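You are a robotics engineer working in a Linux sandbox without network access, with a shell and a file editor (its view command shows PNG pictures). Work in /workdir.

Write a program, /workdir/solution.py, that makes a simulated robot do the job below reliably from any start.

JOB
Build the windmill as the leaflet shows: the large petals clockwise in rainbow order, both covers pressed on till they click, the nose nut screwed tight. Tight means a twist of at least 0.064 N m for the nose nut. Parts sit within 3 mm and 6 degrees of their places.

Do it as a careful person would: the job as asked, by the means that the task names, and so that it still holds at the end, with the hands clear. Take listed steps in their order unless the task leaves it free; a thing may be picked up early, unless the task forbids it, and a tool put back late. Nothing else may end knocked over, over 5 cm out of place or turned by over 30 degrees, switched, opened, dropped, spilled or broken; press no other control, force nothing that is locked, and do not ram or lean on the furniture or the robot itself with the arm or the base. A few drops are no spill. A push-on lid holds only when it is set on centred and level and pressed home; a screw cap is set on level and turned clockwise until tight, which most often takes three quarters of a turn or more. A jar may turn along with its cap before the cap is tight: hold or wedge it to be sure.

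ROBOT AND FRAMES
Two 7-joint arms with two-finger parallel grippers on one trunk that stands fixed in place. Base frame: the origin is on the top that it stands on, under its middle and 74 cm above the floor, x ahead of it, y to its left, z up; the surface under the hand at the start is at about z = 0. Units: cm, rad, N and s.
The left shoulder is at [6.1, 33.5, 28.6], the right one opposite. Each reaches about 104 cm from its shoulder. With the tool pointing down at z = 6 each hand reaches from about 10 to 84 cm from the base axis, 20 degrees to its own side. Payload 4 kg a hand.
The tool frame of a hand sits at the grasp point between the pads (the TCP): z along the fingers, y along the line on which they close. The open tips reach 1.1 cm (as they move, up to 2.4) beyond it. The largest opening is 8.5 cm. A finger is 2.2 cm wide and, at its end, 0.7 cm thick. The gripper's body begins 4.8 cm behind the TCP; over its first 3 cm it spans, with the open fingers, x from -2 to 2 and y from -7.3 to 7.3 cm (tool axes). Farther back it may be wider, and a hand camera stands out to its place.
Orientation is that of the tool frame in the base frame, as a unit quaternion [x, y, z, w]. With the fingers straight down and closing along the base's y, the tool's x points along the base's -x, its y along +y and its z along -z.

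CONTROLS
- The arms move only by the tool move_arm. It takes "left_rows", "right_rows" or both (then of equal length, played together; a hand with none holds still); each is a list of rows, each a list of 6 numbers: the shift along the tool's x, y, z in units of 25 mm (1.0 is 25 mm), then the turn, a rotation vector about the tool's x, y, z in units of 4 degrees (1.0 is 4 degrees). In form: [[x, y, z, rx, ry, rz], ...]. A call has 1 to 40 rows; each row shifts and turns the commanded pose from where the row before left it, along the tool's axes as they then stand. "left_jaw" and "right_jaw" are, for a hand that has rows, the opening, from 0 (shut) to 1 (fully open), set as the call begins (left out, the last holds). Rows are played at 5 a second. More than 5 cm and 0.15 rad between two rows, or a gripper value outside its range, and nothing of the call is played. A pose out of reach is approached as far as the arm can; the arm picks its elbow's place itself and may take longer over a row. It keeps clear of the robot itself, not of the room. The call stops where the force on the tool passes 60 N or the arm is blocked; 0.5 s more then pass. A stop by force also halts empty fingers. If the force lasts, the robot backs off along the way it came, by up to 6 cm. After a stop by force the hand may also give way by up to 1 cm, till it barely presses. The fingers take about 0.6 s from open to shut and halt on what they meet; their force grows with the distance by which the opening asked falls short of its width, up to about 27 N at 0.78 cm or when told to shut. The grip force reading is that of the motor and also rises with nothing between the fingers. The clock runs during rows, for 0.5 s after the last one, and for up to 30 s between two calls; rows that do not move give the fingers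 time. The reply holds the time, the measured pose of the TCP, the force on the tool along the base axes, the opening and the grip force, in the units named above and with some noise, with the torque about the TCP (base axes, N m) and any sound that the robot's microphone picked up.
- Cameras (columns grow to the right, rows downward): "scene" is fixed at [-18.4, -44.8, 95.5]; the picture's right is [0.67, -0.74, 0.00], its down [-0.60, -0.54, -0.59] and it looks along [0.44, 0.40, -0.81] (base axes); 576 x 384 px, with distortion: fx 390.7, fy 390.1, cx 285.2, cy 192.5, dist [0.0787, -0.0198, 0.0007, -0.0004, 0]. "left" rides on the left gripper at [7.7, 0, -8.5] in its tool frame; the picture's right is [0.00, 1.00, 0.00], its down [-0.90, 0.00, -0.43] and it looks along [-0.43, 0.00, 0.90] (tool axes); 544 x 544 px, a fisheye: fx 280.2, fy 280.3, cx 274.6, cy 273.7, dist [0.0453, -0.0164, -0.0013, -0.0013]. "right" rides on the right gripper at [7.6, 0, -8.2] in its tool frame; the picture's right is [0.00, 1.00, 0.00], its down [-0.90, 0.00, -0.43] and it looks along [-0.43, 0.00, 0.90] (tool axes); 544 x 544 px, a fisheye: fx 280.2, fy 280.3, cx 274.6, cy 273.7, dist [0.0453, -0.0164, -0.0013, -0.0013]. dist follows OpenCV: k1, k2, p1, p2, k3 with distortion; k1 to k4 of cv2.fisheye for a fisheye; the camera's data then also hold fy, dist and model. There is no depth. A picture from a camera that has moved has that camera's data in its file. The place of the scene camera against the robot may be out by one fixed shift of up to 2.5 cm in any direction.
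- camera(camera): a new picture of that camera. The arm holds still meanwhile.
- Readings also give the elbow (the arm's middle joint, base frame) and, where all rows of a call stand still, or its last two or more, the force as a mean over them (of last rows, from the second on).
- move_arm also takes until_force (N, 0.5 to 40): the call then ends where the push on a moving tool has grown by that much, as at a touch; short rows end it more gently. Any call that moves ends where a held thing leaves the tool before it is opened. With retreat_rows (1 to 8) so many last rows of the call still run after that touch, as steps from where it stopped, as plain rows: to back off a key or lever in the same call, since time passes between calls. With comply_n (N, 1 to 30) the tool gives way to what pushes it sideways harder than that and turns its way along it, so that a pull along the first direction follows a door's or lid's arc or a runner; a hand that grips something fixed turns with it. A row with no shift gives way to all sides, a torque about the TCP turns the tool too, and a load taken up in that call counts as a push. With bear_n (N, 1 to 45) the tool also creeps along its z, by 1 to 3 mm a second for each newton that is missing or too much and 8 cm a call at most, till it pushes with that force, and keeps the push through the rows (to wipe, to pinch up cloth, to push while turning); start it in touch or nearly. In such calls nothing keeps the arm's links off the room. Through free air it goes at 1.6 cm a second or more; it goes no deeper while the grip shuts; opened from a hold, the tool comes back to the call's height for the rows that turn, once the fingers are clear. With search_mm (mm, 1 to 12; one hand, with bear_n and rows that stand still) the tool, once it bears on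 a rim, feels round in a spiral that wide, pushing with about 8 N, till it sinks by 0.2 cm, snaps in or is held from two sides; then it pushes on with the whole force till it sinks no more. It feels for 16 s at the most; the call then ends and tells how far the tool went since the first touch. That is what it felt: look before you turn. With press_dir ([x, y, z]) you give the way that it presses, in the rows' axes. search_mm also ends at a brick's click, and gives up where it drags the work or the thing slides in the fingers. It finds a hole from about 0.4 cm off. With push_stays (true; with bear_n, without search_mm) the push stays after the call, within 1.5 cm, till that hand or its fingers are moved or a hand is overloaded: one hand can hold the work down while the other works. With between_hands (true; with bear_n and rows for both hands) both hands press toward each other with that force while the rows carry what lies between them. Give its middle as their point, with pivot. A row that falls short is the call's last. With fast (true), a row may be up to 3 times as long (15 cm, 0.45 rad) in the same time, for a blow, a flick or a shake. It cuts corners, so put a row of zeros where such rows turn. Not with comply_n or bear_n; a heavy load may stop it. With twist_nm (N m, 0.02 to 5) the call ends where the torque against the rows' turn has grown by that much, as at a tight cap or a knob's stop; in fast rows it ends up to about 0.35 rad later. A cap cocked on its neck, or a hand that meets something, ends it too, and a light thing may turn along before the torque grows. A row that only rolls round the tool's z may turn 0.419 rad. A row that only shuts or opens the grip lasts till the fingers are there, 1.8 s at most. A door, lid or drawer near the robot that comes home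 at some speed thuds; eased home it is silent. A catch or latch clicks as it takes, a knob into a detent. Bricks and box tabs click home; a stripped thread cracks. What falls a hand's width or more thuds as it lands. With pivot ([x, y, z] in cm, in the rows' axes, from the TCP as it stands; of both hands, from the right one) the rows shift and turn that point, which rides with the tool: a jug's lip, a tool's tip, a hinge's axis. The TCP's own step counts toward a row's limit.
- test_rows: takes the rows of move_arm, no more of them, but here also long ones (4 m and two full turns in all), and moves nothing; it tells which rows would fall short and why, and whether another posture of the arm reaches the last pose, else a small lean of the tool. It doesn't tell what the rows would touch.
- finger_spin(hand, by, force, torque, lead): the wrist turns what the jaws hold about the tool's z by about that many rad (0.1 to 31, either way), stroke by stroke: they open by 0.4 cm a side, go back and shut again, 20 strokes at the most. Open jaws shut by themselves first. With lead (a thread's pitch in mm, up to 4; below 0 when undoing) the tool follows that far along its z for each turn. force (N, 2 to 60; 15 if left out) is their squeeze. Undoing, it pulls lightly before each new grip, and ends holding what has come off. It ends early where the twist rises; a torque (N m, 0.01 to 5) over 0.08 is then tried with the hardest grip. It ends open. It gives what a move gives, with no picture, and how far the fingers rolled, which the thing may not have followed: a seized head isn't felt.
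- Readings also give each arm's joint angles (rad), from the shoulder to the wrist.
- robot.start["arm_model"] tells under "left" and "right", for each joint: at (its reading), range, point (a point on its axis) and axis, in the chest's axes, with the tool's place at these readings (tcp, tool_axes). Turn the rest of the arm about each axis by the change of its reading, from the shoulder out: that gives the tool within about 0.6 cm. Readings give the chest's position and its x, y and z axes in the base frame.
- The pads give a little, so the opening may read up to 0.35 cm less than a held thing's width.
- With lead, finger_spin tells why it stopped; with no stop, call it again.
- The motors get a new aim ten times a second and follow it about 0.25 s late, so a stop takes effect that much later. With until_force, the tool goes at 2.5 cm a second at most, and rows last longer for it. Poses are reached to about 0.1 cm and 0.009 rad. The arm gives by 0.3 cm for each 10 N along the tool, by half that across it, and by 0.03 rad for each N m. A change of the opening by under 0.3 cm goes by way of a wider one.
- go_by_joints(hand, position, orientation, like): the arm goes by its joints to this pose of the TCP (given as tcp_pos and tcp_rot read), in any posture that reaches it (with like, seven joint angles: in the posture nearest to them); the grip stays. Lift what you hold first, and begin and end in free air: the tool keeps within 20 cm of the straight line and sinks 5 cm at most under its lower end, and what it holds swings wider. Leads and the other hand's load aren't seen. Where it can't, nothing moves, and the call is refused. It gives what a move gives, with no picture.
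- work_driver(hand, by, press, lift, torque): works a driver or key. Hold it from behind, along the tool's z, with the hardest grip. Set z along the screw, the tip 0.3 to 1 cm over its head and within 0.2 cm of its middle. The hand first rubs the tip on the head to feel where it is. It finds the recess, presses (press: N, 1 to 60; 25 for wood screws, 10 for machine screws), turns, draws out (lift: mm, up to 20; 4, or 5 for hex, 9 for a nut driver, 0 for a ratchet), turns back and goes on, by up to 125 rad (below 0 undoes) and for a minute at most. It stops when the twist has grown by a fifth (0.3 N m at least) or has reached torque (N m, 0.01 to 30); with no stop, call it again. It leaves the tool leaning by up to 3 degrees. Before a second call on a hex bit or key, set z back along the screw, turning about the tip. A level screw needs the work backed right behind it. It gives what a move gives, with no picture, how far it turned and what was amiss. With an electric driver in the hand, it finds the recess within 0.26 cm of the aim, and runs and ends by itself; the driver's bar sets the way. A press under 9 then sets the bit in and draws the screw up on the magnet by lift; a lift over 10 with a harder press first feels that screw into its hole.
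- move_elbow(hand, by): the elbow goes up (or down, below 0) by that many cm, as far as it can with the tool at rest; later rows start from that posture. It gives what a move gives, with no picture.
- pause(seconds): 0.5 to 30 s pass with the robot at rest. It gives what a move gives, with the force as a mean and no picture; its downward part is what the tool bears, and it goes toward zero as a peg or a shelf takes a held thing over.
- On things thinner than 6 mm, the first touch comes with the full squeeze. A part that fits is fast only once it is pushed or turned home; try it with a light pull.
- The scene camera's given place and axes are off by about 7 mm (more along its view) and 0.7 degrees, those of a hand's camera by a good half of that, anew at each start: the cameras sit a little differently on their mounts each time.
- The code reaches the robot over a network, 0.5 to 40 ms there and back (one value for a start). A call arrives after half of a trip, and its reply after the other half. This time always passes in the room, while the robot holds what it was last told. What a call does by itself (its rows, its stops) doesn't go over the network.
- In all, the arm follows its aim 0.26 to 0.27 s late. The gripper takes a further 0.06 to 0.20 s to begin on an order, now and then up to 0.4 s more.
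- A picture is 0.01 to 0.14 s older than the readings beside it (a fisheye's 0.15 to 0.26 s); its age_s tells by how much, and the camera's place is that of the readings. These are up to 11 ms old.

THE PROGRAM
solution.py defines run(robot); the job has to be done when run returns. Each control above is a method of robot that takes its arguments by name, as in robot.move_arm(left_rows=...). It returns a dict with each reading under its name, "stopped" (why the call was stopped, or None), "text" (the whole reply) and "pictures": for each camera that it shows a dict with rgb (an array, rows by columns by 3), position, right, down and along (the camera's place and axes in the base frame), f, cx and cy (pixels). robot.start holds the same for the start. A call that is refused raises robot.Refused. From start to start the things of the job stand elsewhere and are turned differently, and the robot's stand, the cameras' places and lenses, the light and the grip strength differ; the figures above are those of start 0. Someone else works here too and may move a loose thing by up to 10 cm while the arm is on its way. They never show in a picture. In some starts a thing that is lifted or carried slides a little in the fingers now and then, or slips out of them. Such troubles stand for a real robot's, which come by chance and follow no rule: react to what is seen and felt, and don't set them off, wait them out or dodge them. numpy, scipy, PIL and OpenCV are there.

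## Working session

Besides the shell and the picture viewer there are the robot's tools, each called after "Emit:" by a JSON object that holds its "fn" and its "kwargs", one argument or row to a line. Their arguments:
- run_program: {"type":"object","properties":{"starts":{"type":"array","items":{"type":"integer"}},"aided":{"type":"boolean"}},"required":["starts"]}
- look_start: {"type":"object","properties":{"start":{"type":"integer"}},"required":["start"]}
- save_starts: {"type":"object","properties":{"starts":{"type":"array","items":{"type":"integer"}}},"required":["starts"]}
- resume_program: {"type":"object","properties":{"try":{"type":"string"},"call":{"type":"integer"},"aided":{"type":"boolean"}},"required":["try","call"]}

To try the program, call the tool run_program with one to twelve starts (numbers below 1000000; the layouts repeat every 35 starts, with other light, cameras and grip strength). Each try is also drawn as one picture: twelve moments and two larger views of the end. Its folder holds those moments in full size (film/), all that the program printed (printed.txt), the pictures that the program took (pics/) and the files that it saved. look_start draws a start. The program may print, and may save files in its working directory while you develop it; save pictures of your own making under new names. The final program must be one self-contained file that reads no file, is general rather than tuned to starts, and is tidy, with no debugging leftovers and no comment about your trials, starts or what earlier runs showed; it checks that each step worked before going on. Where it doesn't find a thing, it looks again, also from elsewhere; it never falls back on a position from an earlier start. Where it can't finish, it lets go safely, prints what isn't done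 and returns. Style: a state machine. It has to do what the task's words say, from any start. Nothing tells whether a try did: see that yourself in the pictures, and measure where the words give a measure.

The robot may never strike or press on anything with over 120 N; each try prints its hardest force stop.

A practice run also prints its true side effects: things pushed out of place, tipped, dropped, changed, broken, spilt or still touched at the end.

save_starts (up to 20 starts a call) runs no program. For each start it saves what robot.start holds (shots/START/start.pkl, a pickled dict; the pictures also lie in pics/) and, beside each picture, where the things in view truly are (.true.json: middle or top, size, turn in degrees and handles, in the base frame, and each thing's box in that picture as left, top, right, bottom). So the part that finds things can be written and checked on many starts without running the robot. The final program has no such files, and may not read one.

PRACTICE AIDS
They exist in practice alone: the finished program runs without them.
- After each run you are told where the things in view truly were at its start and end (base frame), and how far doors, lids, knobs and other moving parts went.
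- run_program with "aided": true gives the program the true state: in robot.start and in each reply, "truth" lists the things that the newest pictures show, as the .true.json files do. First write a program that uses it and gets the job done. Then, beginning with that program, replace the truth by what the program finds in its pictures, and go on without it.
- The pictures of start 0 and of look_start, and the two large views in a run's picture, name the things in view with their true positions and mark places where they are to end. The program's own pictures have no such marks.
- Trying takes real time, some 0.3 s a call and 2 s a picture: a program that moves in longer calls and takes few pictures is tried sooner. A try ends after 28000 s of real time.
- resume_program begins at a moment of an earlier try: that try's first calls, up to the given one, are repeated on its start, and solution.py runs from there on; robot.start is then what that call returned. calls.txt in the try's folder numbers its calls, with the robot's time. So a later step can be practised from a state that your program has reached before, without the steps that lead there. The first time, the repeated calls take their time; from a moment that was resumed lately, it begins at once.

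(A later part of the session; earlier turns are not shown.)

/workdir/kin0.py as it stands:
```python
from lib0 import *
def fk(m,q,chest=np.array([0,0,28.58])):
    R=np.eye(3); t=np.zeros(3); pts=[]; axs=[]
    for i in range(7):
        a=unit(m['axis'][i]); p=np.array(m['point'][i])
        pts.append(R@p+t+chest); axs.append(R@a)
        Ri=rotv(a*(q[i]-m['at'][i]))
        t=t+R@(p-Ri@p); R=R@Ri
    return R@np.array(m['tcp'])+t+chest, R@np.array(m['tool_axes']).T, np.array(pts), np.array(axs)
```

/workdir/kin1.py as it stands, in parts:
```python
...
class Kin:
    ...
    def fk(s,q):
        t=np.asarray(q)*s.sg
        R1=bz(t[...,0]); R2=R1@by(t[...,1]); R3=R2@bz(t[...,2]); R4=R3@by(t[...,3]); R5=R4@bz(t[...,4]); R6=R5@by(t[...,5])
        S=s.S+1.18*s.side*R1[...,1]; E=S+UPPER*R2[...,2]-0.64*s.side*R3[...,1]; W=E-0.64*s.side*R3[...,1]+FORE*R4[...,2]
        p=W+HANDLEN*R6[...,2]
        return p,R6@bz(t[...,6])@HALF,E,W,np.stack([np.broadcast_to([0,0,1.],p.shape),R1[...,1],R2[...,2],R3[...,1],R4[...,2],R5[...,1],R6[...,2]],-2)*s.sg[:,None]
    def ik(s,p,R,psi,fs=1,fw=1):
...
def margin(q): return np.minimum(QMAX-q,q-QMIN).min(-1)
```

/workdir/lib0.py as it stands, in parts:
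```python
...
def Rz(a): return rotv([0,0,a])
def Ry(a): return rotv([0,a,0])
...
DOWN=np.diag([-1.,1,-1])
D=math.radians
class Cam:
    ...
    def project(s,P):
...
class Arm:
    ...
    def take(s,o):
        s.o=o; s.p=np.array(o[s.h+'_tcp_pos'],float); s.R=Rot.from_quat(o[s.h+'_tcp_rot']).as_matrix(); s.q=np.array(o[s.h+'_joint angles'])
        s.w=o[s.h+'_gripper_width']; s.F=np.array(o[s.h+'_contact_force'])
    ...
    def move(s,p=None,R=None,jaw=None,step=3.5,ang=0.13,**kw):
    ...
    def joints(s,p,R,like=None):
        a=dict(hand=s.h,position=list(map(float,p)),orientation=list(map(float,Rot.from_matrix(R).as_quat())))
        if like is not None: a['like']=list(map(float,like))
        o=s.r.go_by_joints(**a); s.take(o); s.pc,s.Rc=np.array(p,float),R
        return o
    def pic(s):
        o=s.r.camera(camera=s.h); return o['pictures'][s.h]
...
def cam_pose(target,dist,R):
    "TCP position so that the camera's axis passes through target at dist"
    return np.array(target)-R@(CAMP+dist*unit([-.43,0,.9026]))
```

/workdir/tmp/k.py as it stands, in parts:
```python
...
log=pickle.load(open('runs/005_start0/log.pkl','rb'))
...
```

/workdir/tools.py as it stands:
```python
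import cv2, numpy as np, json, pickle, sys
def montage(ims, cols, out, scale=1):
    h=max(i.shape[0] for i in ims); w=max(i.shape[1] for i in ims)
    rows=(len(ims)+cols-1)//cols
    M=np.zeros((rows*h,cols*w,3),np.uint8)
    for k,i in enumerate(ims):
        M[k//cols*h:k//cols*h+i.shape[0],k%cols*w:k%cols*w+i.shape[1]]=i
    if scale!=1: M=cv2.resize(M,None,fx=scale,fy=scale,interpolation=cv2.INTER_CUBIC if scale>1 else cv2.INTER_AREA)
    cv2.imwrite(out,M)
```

```bash
cd /workdir; cat > ex_common.py <<'EOF'
import time
np.set_printoptions(precision=3,suppress=True,linewidth=170)
class Ex:
    def __init__(s,robot,ax):
        s.r=robot; s.A={h:Arm(robot,h) for h in ('left','right')}; s.K={h:Kin(h) for h in s.A}; s.ax=np.array(ax); s.log=[]
    def spheres(s,h,q):
        p,R,E,W,_=s.K[h].fk(q); S=s.K[h].S
        loc=np.array([[0,0,-27],[0,0,-22],[0,0,-17],[0,0,-11],[0,0,-7],[0,4.8,-5],[0,-4.8,-5],[0,4.6,-.5],[0,-4.6,-.5],[8.5,0,-10.5]])
        P=np.concatenate([np.stack([S+(E-S)*k for k in (.4,.6,.8,1)]+[E+(W-E)*k for k in (.2,.4,.6,.8,1)],-2),p[...,None,:]+np.einsum('...ij,kj->...ki',R,loc)],-2)
        return P,np.array([5,5,5,6,5,5,5,5,5.5,5,5,5,4.4,3,2.7,2.7,1.7,1.7,3.2])
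    def clear(s,h,q,zmin):
        P,r=s.spheres(h,q); x,y,z=P[...,0],P[...,1],P[...,2]; ax=s.ax
        box=lambda lo,hi: np.linalg.norm(np.maximum(np.maximum(np.array(lo)-P,P-np.array(hi)),0),axis=-1)
        d=[z-zmin,ax[1]+63-y,ax[0]+42-x,box([ax[0]+19,ax[1]+8,0],[ax[0]+45,ax[1]+56,27]),box([ax[0]-.5,ax[1]-.5,0],[ax[0]+.5,ax[1]+.5,15.5]),box([-10,-7,0],[6,7,90])]
        own=np.linalg.norm(P-np.stack([np.full_like(z,6),np.full_like(z,33*s.K[h].side),np.clip(z,0,30)],-1),axis=-1)-6.5; own[...,:4]=99; d.append(own)
        o='left' if h=='right' else 'right'; Po,ro=s.spheres(o,s.A[o].q)
        d.append((np.linalg.norm(P[...,None,:]-Po,axis=-1)-ro).min(-1)-1)
        d.append(np.linalg.norm(P-np.stack([np.full_like(z,6),np.full_like(z,-33*s.K[h].side),np.clip(z,0,30)],-1),axis=-1)-6.5)
        return (np.min(d,0)-r).min(-1)
    def sols(s,h,p,R,zmin):
        psi=np.radians(np.arange(-80,81,8.)); Q=np.concatenate([s.K[h].ik(p,R,psi,1,fw) for fw in (1,-1)]); psi=np.r_[psi,psi]
        ok=(margin(Q)>.06)&(s.clear(h,Q,zmin)>0); return Q[ok],psi[ok]
    def pathok(s,h,a,b,zmin): return s.clear(h,a+(b-a)*np.linspace(0,1,40)[1:,None],zmin).min()>-.2
    def goq(s,h,q):
        A=s.A[h]; p,R=s.K[h].fk(q)[:2]; t0=A.o['t']; q0=A.q
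        try: A.joints(p,R,q)
        except s.r.Refused as e: print('REFUSED',e,q0,q); return False
        print('   gbj dq %.2f t %.1f qerr %.3f perr'%(np.abs(q-q0).max(),A.o['t']-t0,np.abs(A.q-q).max()),A.p-p,A.o['stopped'])
        return not A.o['stopped']
    def go(s,h,p,R,zmin=2.5):
        A=s.A[h]; K=s.K[h]; Q,psi=s.sols(h,np.array(p,float),R,zmin)
        if not len(Q): print('no ik'); return False
        order=np.argsort(np.abs(Q-A.q).sum(1)+np.abs(psi)+2*(Q[:,5]<0))
        for i in order[:6]:
            if s.pathok(h,A.q,Q[i],zmin): return s.goq(h,Q[i])
        rng=np.random.default_rng(0)
        for i in order[:10]:
            for k in range(60):
                v=(A.q+Q[i])/2+rng.normal(size=7)*(.1+k*.01); v[1]-=.3
                if margin(v)>.05 and s.pathok(h,A.q,v,zmin) and s.pathok(h,v,Q[i],zmin): return s.goq(h,v) and s.goq(h,Q[i])
        print('no path'); return False
    def shot(s,h,name):
        A=s.A[h]; pic=A.pic(); s.log.append(dict(name=name,hand=h,pic=pic,p=A.p,R=A.R,q=A.q,poses={k:(a.p,a.R,a.w) for k,a in s.A.items()}))
    def views(s,h,name,t,lst,zmin=2.5):
        for yaw,tilt,dist in lst:
            Rt=Rz(D(yaw))@Ry(-D(tilt))@DOWN; print(name,yaw,tilt)
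            if s.go(h,cam_pose(t,dist,Rt),Rt,zmin): s.shot(h,name)
EOF
cat > ex3.py <<'EOF'
def run(robot):
    X=Ex(robot,[34,-3])
    X.go('left',[38,12,30],Rz(D(180))@DOWN)
    for yaw in (180,135,90,0):
        X.go('left',[38,12,30],Rz(D(yaw))@DOWN)
        if yaw==180: X.views('right','grip',[38,12,38],[(90,64,24)])
        else: X.shot('right','grip')
    for j in (.5,.15,0,1):
        X.A['left'].move(jaw=j); X.A['left'].take(robot.pause(seconds=1)); X.shot('right','grip'); X.shot('left','self')
    X.go('right',[40,-35,35],DOWN)
    X.views('left','axle',[34,-3,12],[(180,0,17),(180,50,18),(-135,50,18),(-90,50,18),(-90,0,17),(-45,30,18),(0,0,17)])
    X.views('left','cradle',[36,-3,2],[(-90,20,18),(-135,20,18),(180,10,20)],zmin=4)
    X.views('left','green',[38.2,32,1.2],[(0,-25,15),(60,0,14),(90,40,14),(140,40,14),(-140,30,14),(-90,40,14),(-90,0,14),(180,0,14)],zmin=3)
    X.views('left','nut',[14.3,20.1,0.9],[(-160,0,14),(-160,40,13),(160,0,14),(160,35,13)])
    X.views('left','rack',[33.6,15,1.0],[(-90,-25,15),(-90,20,15),(-150,20,15),(150,10,15)],zmin=4)
    X.views('left','purple',[17.5,2,1.0],[(-90,-20,15),(-90,40,14),(-135,40,14),(180,20,14)],zmin=3)
    X.views('left','collar',[25.2,1.9,0.7],[(-90,-20,13),(-90,10,13),(-60,30,13)],zmin=3)
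    X.go('left',[35,35,35],DOWN)
    X.views('right','spetal2',[59.1,-31.5,1.4],[(0,-25,14),(0,0,13),(0,45,13),(50,45,13),(90,45,13),(130,30,13),(180,0,14),(-90,30,13),(-50,45,13)])
    X.views('right','shub',[16.1,-41.2,3],[(180,0,14),(180,40,14),(140,20,14),(100,20,14),(140,45,14)])
    X.views('right','scover',[29.9,-36.7,0.8],[(90,-25,15),(90,0,14),(120,45,14),(180,10,14)])
    X.views('right','blue',[30.4,-15,2.3],[(90,-25,15),(90,20,15),(30,30,15),(150,30,15)],zmin=5)
    X.views('right','axle',[34,-3,12],[(180,0,17),(135,50,18),(90,50,18),(45,30,18),(0,0,17)])
    X.views('right','cradle',[36,-3,2],[(90,20,18),(135,20,18)],zmin=5)
    pickle.dump(X.log,open('log.pkl','wb'))
EOF
cat lib0.py kin1.py ex_common.py ex3.py > solution.py
```

```text
(no output)
```

Emit:
{"fn": "run_program", "kwargs": {
  "starts": [0]
}}

```text
start 0: the program ran to its end; ended at 312 s after 131 calls; force stops 0; side effects: none; picture: runs/006_start0/film.png
truly, at the start (base frame, cm): axle collar middle [25.2, 1.9, 0.7], turned 125.0 degrees; large hub middle [19.7, 33.6, 2.0], turned 82.0 degrees; large petal middle [41.2, 7.5, 1.2], turned -170.0 degrees; large petal middle [8.4, -14.9, 1.2], turned 14.0 degrees; large petal middle [41.9, -26.6, 2.9], turned -90.0 degrees; large petal middle [36.2, 29.1, 1.2], turned -125.0 degrees; large petal middle [30.4, -18.0, 2.3], turned -74.0 degrees; large petal middle [17.5, 5.1, 1.2], turned 80.0 degrees; small hub middle [16.1, -41.2, 2.0], turned -1.0 degrees; small petal middle [41.6, -13.5, 1.4], turned 106.0 degrees; small petal middle [59.1, -31.5, 1.4], turned 138.0 degrees; small petal middle [53.9, -16.3, 1.4], turned -124.0 degrees; large hub cover middle [32.6, 48.1, 0.8], turned 79.0 degrees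; small hub cover middle [29.9, -36.7, 0.8], turned -118.0 degrees; nose nut middle [14.3, 20.1, 0.9], turned 147.0 degrees; windmill stick middle [47.1, -3.0, 8.0], turned -90.0 degrees
truly, at the end (base frame, cm): axle collar middle [25.2, 1.9, 0.7], turned 125.0 degrees; large hub middle [19.7, 33.6, 2.0], turned 82.0 degrees; large petal middle [41.2, 7.5, 1.2], turned -170.0 degrees; large petal middle [8.4, -14.9, 1.2], turned 14.0 degrees; large petal middle [41.9, -26.6, 2.9], turned -90.0 degrees; large petal middle [36.2, 29.1, 1.2], turned -125.0 degrees; large petal middle [30.4, -18.0, 2.3], turned -74.0 degrees; large petal middle [17.5, 5.1, 1.2], turned 80.0 degrees; small hub middle [16.1, -41.2, 2.0], turned -1.0 degrees; small petal middle [41.6, -13.5, 1.4], turned 106.0 degrees; small petal middle [53.9, -16.3, 1.4], turned -124.0 degrees; large hub cover middle [32.6, 48.1, 0.8], turned 79.0 degrees; small hub cover middle [29.9, -36.7, 0.8], turned -118.0 degrees; nose nut middle [14.3, 20.1, 0.9], turned 147.0 degrees; windmill stick middle [47.1, -3.0, 8.0], turned -90.0 degrees; leaflet middle [63.5, 28.2, 13.3], turned -94.0 degrees
perr [0.046 0.015 0.027] None
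   gbj dq 1.27 t 4.3 qerr 0.021 perr [-0.027  0.073 -0.013] None
purple 180 20
   gbj dq 0.75 t 3.0 qerr 0.009 perr [-0.006 -0.03   0.003] None
collar -90 -20
no ik
collar -90 10
   gbj dq 1.52 t 5.0 qerr 0.047 perr [-0.01   0.02  -0.022] None
collar -60 30
no ik
   gbj dq 2.05 t 6.0 qerr 0.036 perr [ 0.028 -0.042 -0.03 ] None
spetal2 0 -25
no ik
spetal2 0 0
   gbj dq 0.98 t 149.0 qerr 0.037 perr [ 0.001  0.04  -0.026] None
spetal2 0 45
   gbj dq 1.07 t 3.9 qerr 0.047 perr [0.008 0.048 0.03 ] None
   gbj dq 0.56 t 2.5 qerr 0.056 perr [-0.041 -0.05  -0.05 ] None
spetal2 50 45
   gbj dq 1.43 t 4.9 qerr 0.022 perr [-0.017  0.049 -0.06 ] None
spetal2 90 45
   gbj dq 0.69 t 2.7 qerr 0.015 perr [0.02  0.039 0.01 ] None
spetal2 130 30
   gbj dq 0.55 t 2.3 qerr 0.024 perr [-0.002 -0.009  0.028] None
spetal2 180 0
   gbj dq 1.78 t 5.9 qerr 0.019 perr [-0.001 -0.056 -0.038] None
   gbj dq 1.38 t 4.7 qerr 0.016 perr [-0.001  0.03   0.001] None
spetal2 -90 30
   gbj dq 0.94 t 3.5 qerr 0.009 perr [ 0.01   0.04  -0.032] None
spetal2 -50 45
   gbj dq 0.84 t 3.1 qerr 0.014 perr [-0.017 -0.029  0.02 ] None
shub 180 0
no ik
shub 180 40
   gbj dq 1.21 t 4.3 qerr 0.003 perr [-0.029  0.02  -0.023] None
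shub 140 20
no ik
shub 100 20
no ik
shub 140 45
   gbj dq 0.44 t 1.9 qerr 0.014 perr [-0.021  0.029 -0.034] None
scover 90 -25
   gbj dq 2.96 t 9.2 qerr 0.010 perr [ 0.03  -0.     0.001] None
scover 90 0
no ik
scover 120 45
   gbj dq 3.01 t 9.5 qerr 0.009 perr [0.009 0.049 0.006] None
scover 180 10
   gbj dq 0.71 t 2.8 qerr 0.009 perr [0.039 0.02  0.003] None
blue 90 -25
   gbj dq 1.74 t 5.8 qerr 0.040 perr [-0.022  0.013 -0.054] None
   gbj dq 1.15 t 4.0 qerr 0.105 perr [0.96  1.349 2.361] None
blue 90 20
   gbj dq 1.98 t 6.5 qerr 0.033 perr [-0.    -0.011  0.021] None
blue 30 30
no ik
blue 150 30
   gbj dq 0.67 t 2.7 qerr 0.002 perr [ 0.001 -0.001  0.014] None
axle 180 0
   gbj dq 0.46 t 1.9 qerr 0.062 perr [0.008 0.006 0.022] None
   gbj dq 0.33 t 1.7 qerr 0.010 perr [-0.002 -0.01  -0.097] None
axle 135 50
   gbj dq 0.78 t 2.7 qerr 0.024 perr [-0.031  0.041 -0.038] None
axle 90 50
   gbj dq 0.73 t 2.8 qerr 0.016 perr [-0.05  -0.049 -0.028] None
axle 45 30
   gbj dq 1.11 t 4.0 qerr 0.036 perr [ 0.026 -0.065 -0.036] None
axle 0 0
   gbj dq 0.85 t 3.1 qerr 0.011 perr [-0.028 -0.029 -0.017] None
cradle 90 20
   gbj dq 1.92 t 6.1 qerr 0.078 perr [ 0.01  -0.002  0.008] None
cradle 135 20
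   gbj dq 0.93 t 3.3 qerr 0.056 perr [-0.001  0.012 -0.022] None
```

```bash
cd /workdir; ls runs; cut -c1-330 runs/006*/printed.txt | head -120
```

```text
003_start1
004_start1
005_start0
006_start0
   gbj dq 3.14 t 9.8 qerr 0.031 perr [-0.008 -0.     0.04 ] None
   gbj dq 0.03 t 0.7 qerr 0.033 perr [-0.008 -0.01   0.04 ] None
grip 90 64
   gbj dq 3.68 t 21.8 qerr 0.010 perr [ 0.016 -0.032  0.004] None
   gbj dq 0.78 t 14.3 qerr 0.034 perr [-0.008 -0.02   0.   ] None
   gbj dq 0.79 t 3.1 qerr 0.041 perr [ 0.002 -0.02  -0.01 ] None
   gbj dq 1.58 t 5.2 qerr 0.030 perr [-0.018  0.02   0.01 ] None
   gbj dq 4.24 t 35.6 qerr 0.014 perr [-0.012  0.084  0.03 ] None
axle 180 0
   gbj dq 3.48 t 23.7 qerr 0.037 perr [-0.011  0.04  -0.047] None
axle 180 50
   gbj dq 0.95 t 3.5 qerr 0.017 perr [-0.001  0.01  -0.028] None
axle -135 50
no ik
axle -90 50
   gbj dq 1.63 t 4.8 qerr 0.012 perr [-0.01   0.029 -0.068] None
axle -90 0
   gbj dq 2.17 t 7.0 qerr 0.031 perr [-0.01   0.018 -0.007] None
axle -45 30
   gbj dq 4.98 t 15.1 qerr 0.045 perr [-0.001 -0.009 -0.026] None
axle 0 0
   gbj dq 0.83 t 3.2 qerr 0.008 perr [ 0.042  0.04  -0.007] None
cradle -90 20
   gbj dq 3.84 t 11.8 qerr 0.007 perr [ 0.04   0.042 -0.042] None
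cradle -135 20
   gbj dq 0.53 t 2.3 qerr 0.014 perr [-0.051 -0.031 -0.032] None
cradle 180 10
   gbj dq 0.39 t 1.8 qerr 0.024 perr [-0.003  0.02  -0.023] None
green 0 -25
no ik
green 60 0
   gbj dq 3.42 t 10.4 qerr 0.068 perr [-0.005  0.019 -0.009] None
green 90 40
   gbj dq 0.79 t 3.1 qerr 0.051 perr [-0.014 -0.002 -0.026] None
   gbj dq 1.01 t 3.7 qerr 0.031 perr [ 0.03   0.029 -0.023] None
green 140 40
no ik
green -140 30
no ik
green -90 40
   gbj dq 0.72 t 2.9 qerr 0.010 perr [ 0.    -0.012  0.026] None
   gbj dq 0.61 t 2.5 qerr 0.025 perr [-0.02   0.031 -0.013] None
green -90 0
   gbj dq 0.48 t 1.9 qerr 0.039 perr [-0.016  0.021  0.002] None
   gbj dq 0.48 t 2.0 qerr 0.028 perr [ 0.019  0.039 -0.039] None
green 180 0
   gbj dq 1.69 t 5.5 qerr 0.056 perr [ 0.068  0.01  -0.029] None
nut -160 0
no ik
nut -160 40
   gbj dq 0.27 t 1.5 qerr 0.059 perr [-0.058 -0.02   0.014] None
   gbj dq 0.45 t 1.8 qerr 0.063 perr [-0.023  0.015  0.013] None
nut 160 0
no ik
nut 160 35
   gbj dq 0.38 t 1.6 qerr 0.008 perr [ 0.04  -0.002 -0.005] None
rack -90 -25
no ik
rack -90 20
   gbj dq 0.96 t 3.6 qerr 0.014 perr [ 0.003  0.025 -0.018] None
   gbj dq 1.69 t 5.5 qerr 0.050 perr [-0.02  -0.019 -0.029] None
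rack -150 20
   gbj dq 0.55 t 2.4 qerr 0.028 perr [-0.023 -0.005 -0.029] None
rack 150 10
   gbj dq 0.62 t 2.4 qerr 0.062 perr [ 0.011 -0.009 -0.031] None
purple -90 -20
   gbj dq 1.60 t 5.4 qerr 0.020 perr [-0.004 -0.029 -0.013] None
   gbj dq 1.85 t 6.0 qerr 0.040 perr [-0.01  -0.028  0.011] None
purple -90 40
no ik
purple -135 40
   gbj dq 1.52 t 5.2 qerr 0.016 perr [0.046 0.015 0.027] None
   gbj dq 1.27 t 4.3 qerr 0.021 perr [-0.027  0.073 -0.013] None
purple 180 20
   gbj dq 0.75 t 3.0 qerr 0.009 perr [-0.006 -0.03   0.003] None
collar -90 -20
no ik
collar -90 10
   gbj dq 1.52 t 5.0 qerr 0.047 perr [-0.01   0.02  -0.022] None
collar -60 30
no ik
   gbj dq 2.05 t 6.0 qerr 0.036 perr [ 0.028 -0.042 -0.03 ] None
spetal2 0 -25
no ik
spetal2 0 0
   gbj dq 0.98 t 149.0 qerr 0.037 perr [ 0.001  0.04  -0.026] None
spetal2 0 45
   gbj dq 1.07 t 3.9 qerr 0.047 perr [0.008 0.048 0.03 ] None
   gbj dq 0.56 t 2.5 qerr 0.056 perr [-0.041 -0.05  -0.05 ] None
spetal2 50 45
   gbj dq 1.43 t 4.9 qerr 0.022 perr [-0.017  0.049 -0.06 ] None
spetal2 90 45
   gbj dq 0.69 t 2.7 qerr 0.015 perr [0.02  0.039 0.01 ] None
spetal2 130 30
   gbj dq 0.55 t 2.3 qerr 0.024 perr [-0.002 -0.009  0.028] None
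spetal2 180 0
   gbj dq 1.78 t 5.9 qerr 0.019 perr [-0.001 -0.056 -0.038] None
   gbj dq 1.38 t 4.7 qerr 0.016 perr [-0.001  0.03   0.001] None
spetal2 -90 30
   gbj dq 0.94 t 3.5 qerr 0.009 perr [ 0.01   0.04  -0.032] None
spetal2 -50 45
   gbj dq 0.84 t 3.1 qerr 0.014 perr [-0.017 -0.029  0.02 ] None
shub 180 0
no ik
shub 180 40
   gbj dq 1.21 t 4.3 qerr 0.003 perr [-0.029  0.02  -0.023] None
shub 140 20
no ik
shub 100 20
no ik
shub 140 45
   gbj dq 0.44 t 1.9 qerr 0.014 perr [-0.021  0.029 -0.034] None
scover 90 -25
   gbj dq 2.96 t 9.2 qerr 0.010 perr [ 0.03  -0.     0.001] None
scover 90 0
no ik
scover 120 45
   gbj dq 3.01 t 9.5 qerr 0.009 perr [0.009 0.049 0.006] None
scover 180 10
   gbj dq 0.71 t 2.8 qerr 0.009 perr [0.039 0.02  0.003] None
```

```bash
cd /workdir; python3 -c "
from tools import *
from kin0 import *
log=pickle.load(open('runs/006_start0/log.pkl','rb'))
print([(k,e['name'],e['hand'][0]) for k,e in enumerate(log)])
ims=[]
for k in range(0,12):
    im=log[k]['pic']['rgb'][::-1,::-1,::-1].copy(); cv2.putText(im,str(k),(10,30),0,1,(255,255,255),2); ims.append(im)
montage(ims,4,'tmp/m.png',0.9)
"
```

```text
[(0, 'grip', 'r'), (1, 'grip', 'r'), (2, 'grip', 'r'), (3, 'grip', 'r'), (4, 'grip', 'r'), (5, 'self', 'l'), (6, 'grip', 'r'), (7, 'self', 'l'), (8, 'grip', 'r'), (9, 'self', 'l'), (10, 'grip', 'r'), (11, 'self', 'l'), (12, 'axle', 'l'), (13, 'axle', 'l'), (14, 'axle', 'l'), (15, 'axle', 'l'), (16, 'axle', 'l'), (17, 'axle', 'l'), (18, 'cradle', 'l'), (19, 'cradle', 'l'), (20, 'cradle', 'l'), (21, 'green', 'l'), (22, 'green', 'l'), (23, 'green', 'l'), (24, 'green', 'l'), (25, 'green', 'l'), (26, 'nut', 'l'), (27, 'nut', 'l'), (28, 'rack', 'l'), (29, 'rack', 'l'), (30, 'rack', 'l'), (31, 'purple', 'l'), (32, 'purple', 'l'), (33, 'purple', 'l'), (34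, 'collar', 'l'), (35, 'spetal2', 'r'), (36, 'spetal2', 'r'), (37, 'spetal2', 'r'), (38, 'spetal2', 'r'), (39, 'spetal2', 'r'), (40, 'spetal2', 'r'), (41, 'spetal2', 'r'), (42, 'spetal2', 'r'), (43, 'shub', 'r'), (44, 'shub', 'r'), (45, 'scover', 'r'), (46, 'scover', 'r'), (47, 'scover', 'r'), (48, 'blue', 'r'), (49, 'blue', 'r'), (50, 'blue', 'r'), (51, 'axle', 'r'), (52, 'axle', 'r'), (53, 'axle', 'r'), (54, 'axle', 'r'), (55, 'axle', 'r'), (56, 'cradle', 'r'), (57, 'cradle', 'r')]
```

View /workdir/tmp/m.png

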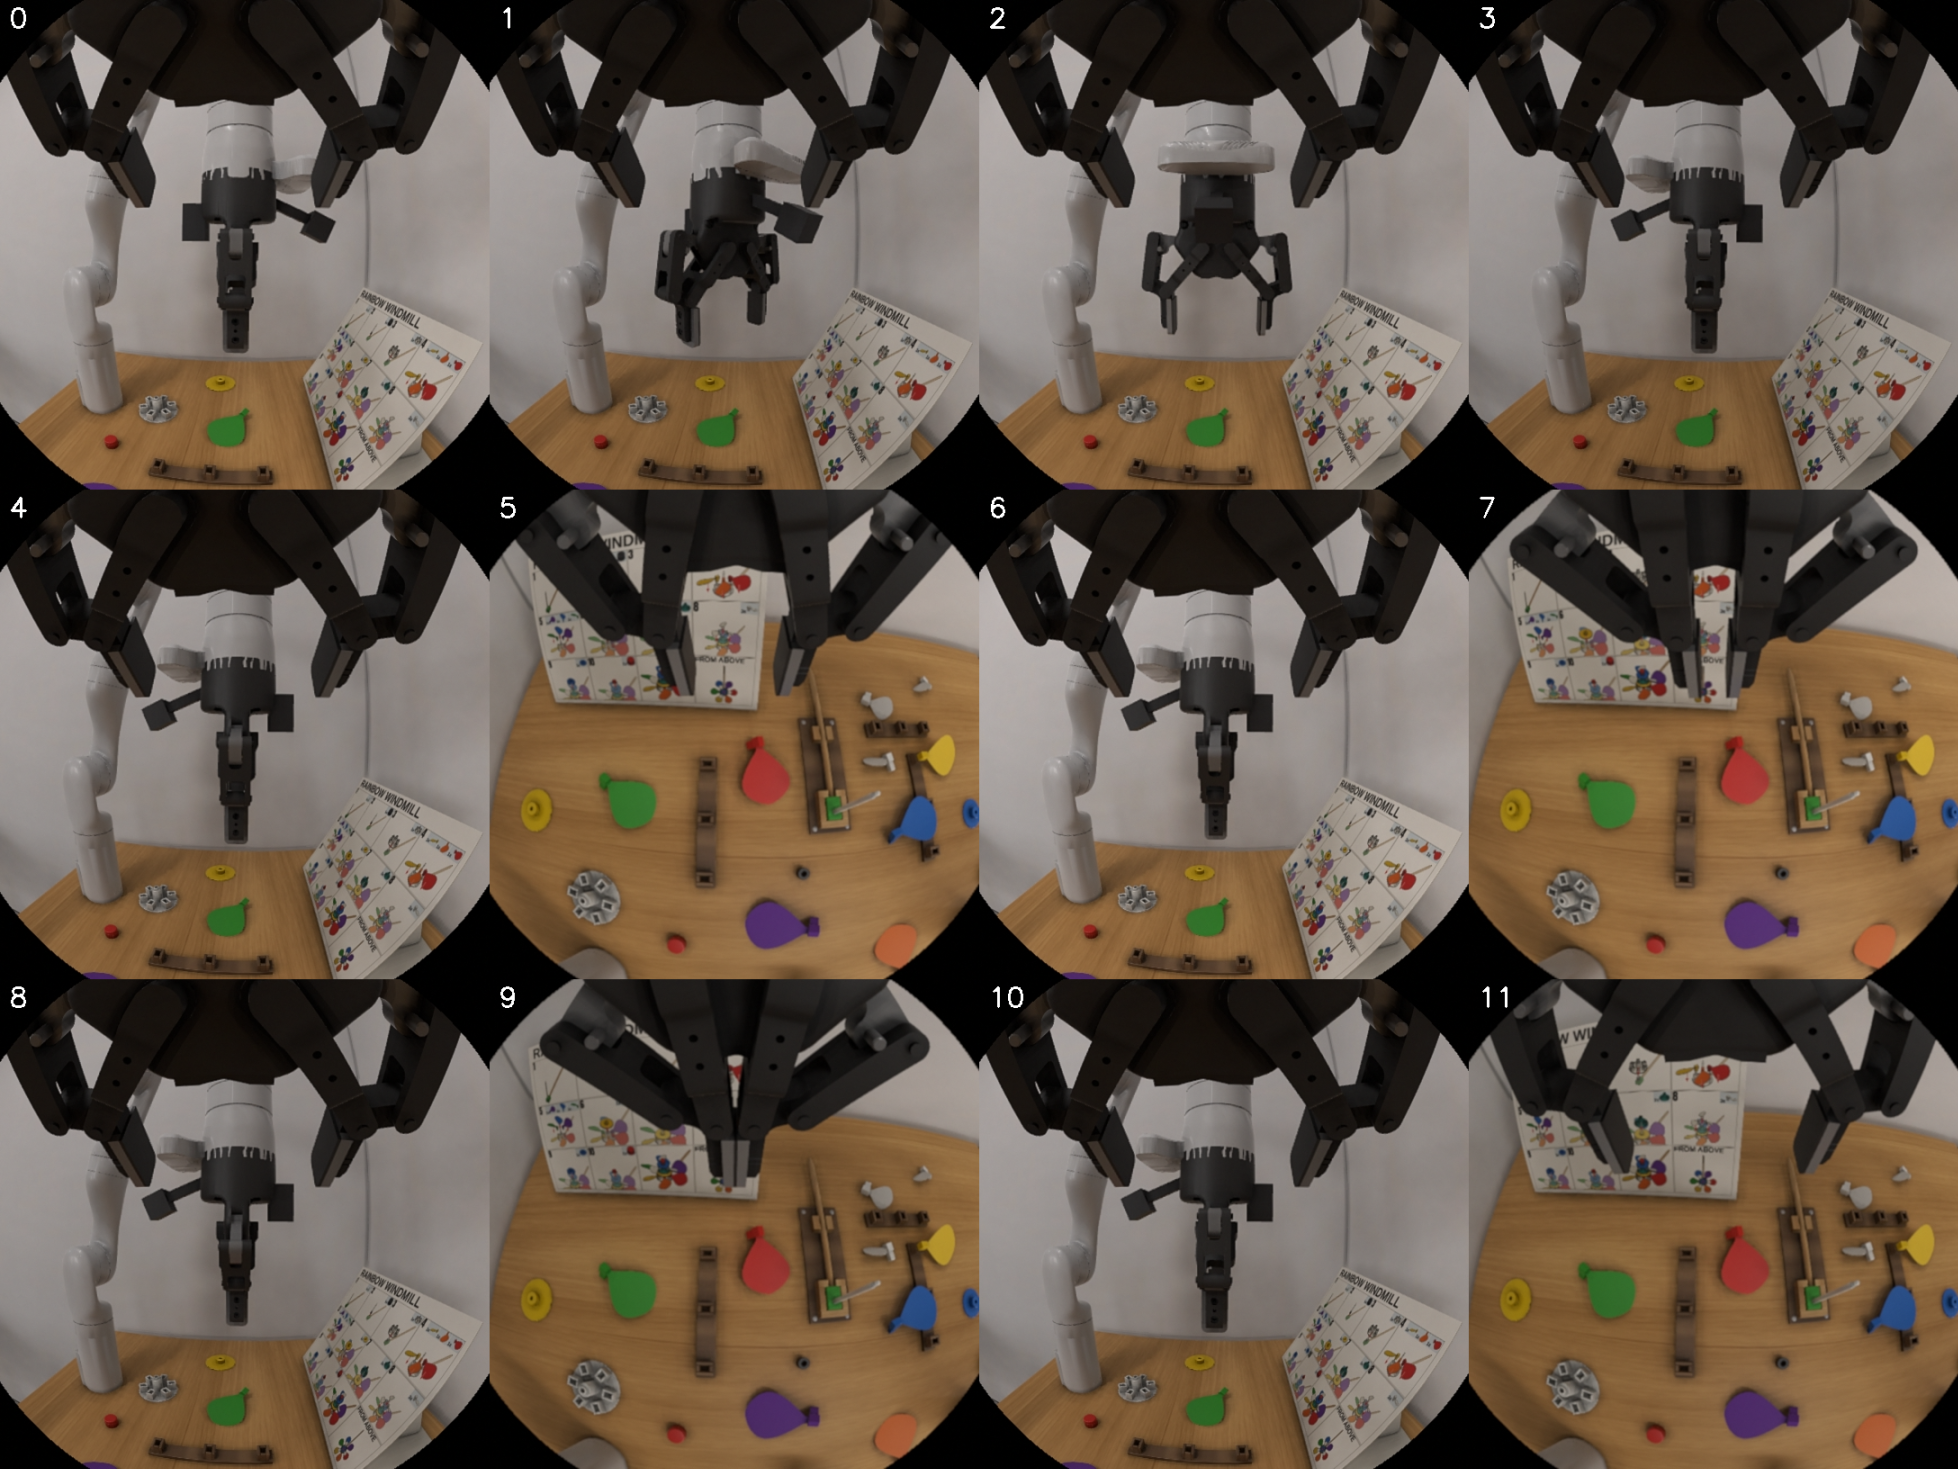

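```bash
cd /workdir; cat > planeview.py <<'EOF'
from tools import *
from lib0 import *
def planeview(c,o,ex,ey,xr,yr,res,grid=1,gamma=1,lab=True):
    U,V=np.meshgrid(np.arange(xr[0],xr[1],1/res),np.arange(yr[1],yr[0],-1/res))
    P=np.array(o)+U[...,None]*np.array(ex)+V[...,None]*np.array(ey); m=c.project(P).astype(np.float32)
    im=cv2.remap(np.ascontiguousarray(c.rgb[...,::-1]),m[...,0],m[...,1],cv2.INTER_CUBIC)
    if gamma!=1: im=(255*(im/255)**gamma).astype(np.uint8)
    g=im.copy()
    for x in np.arange(np.ceil(xr[0]/grid)*grid,xr[1],grid):
        r=int(round((x-xr[0])*res)); cv2.line(g,(r,0),(r,im.shape[0]),(0,255,255),1); cv2.putText(im,'%g'%x,(r+2,12),0,.4,(255,255,255))
    for y in np.arange(np.ceil(yr[0]/grid)*grid,yr[1],grid):
        r=int(round((yr[1]-y)*res)); cv2.line(g,(0,r),(im.shape[1],r),(0,255,255),1); cv2.putText(im,'%g'%y,(0,r-2),0,.4,(255,255,255))
    return cv2.addWeighted(im,.75,g,.25,0)
EOF
python3 -c "
from planeview import *
log=pickle.load(open('runs/006_start0/log.pkl','rb'))
ims=[]
for k,ax in [(0,0),(2,1),(8,0)]:
    p,R,w=log[k]['poses']['left']; print(w)
    ims.append(planeview(Cam(log[k]['pic']),p,R[:,ax],R[:,2],(-12,12),(-24,4),27,2,.5))
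montage(ims,3,'tmp/m.png')
ims=[]
for k in [13,14,19,20,22,23,24,25,27,29,31,32,34,37,38,42,43,44,46,57]:
    im=log[k]['pic']['rgb'][150:400,150:400,::-1][::-1,::-1].copy(); cv2.putText(im,str(k),(10,20),0,.5,(255,255,255),1); ims.append(im)
montage(ims,5,'tmp/m2.png',1.55)
print([log[k]['poses']['left'][2] for k in (5,7,9,11)])
"
```

```text
8.54
8.54
0.02
[4.25, 1.29, 0.02, 8.52]
```

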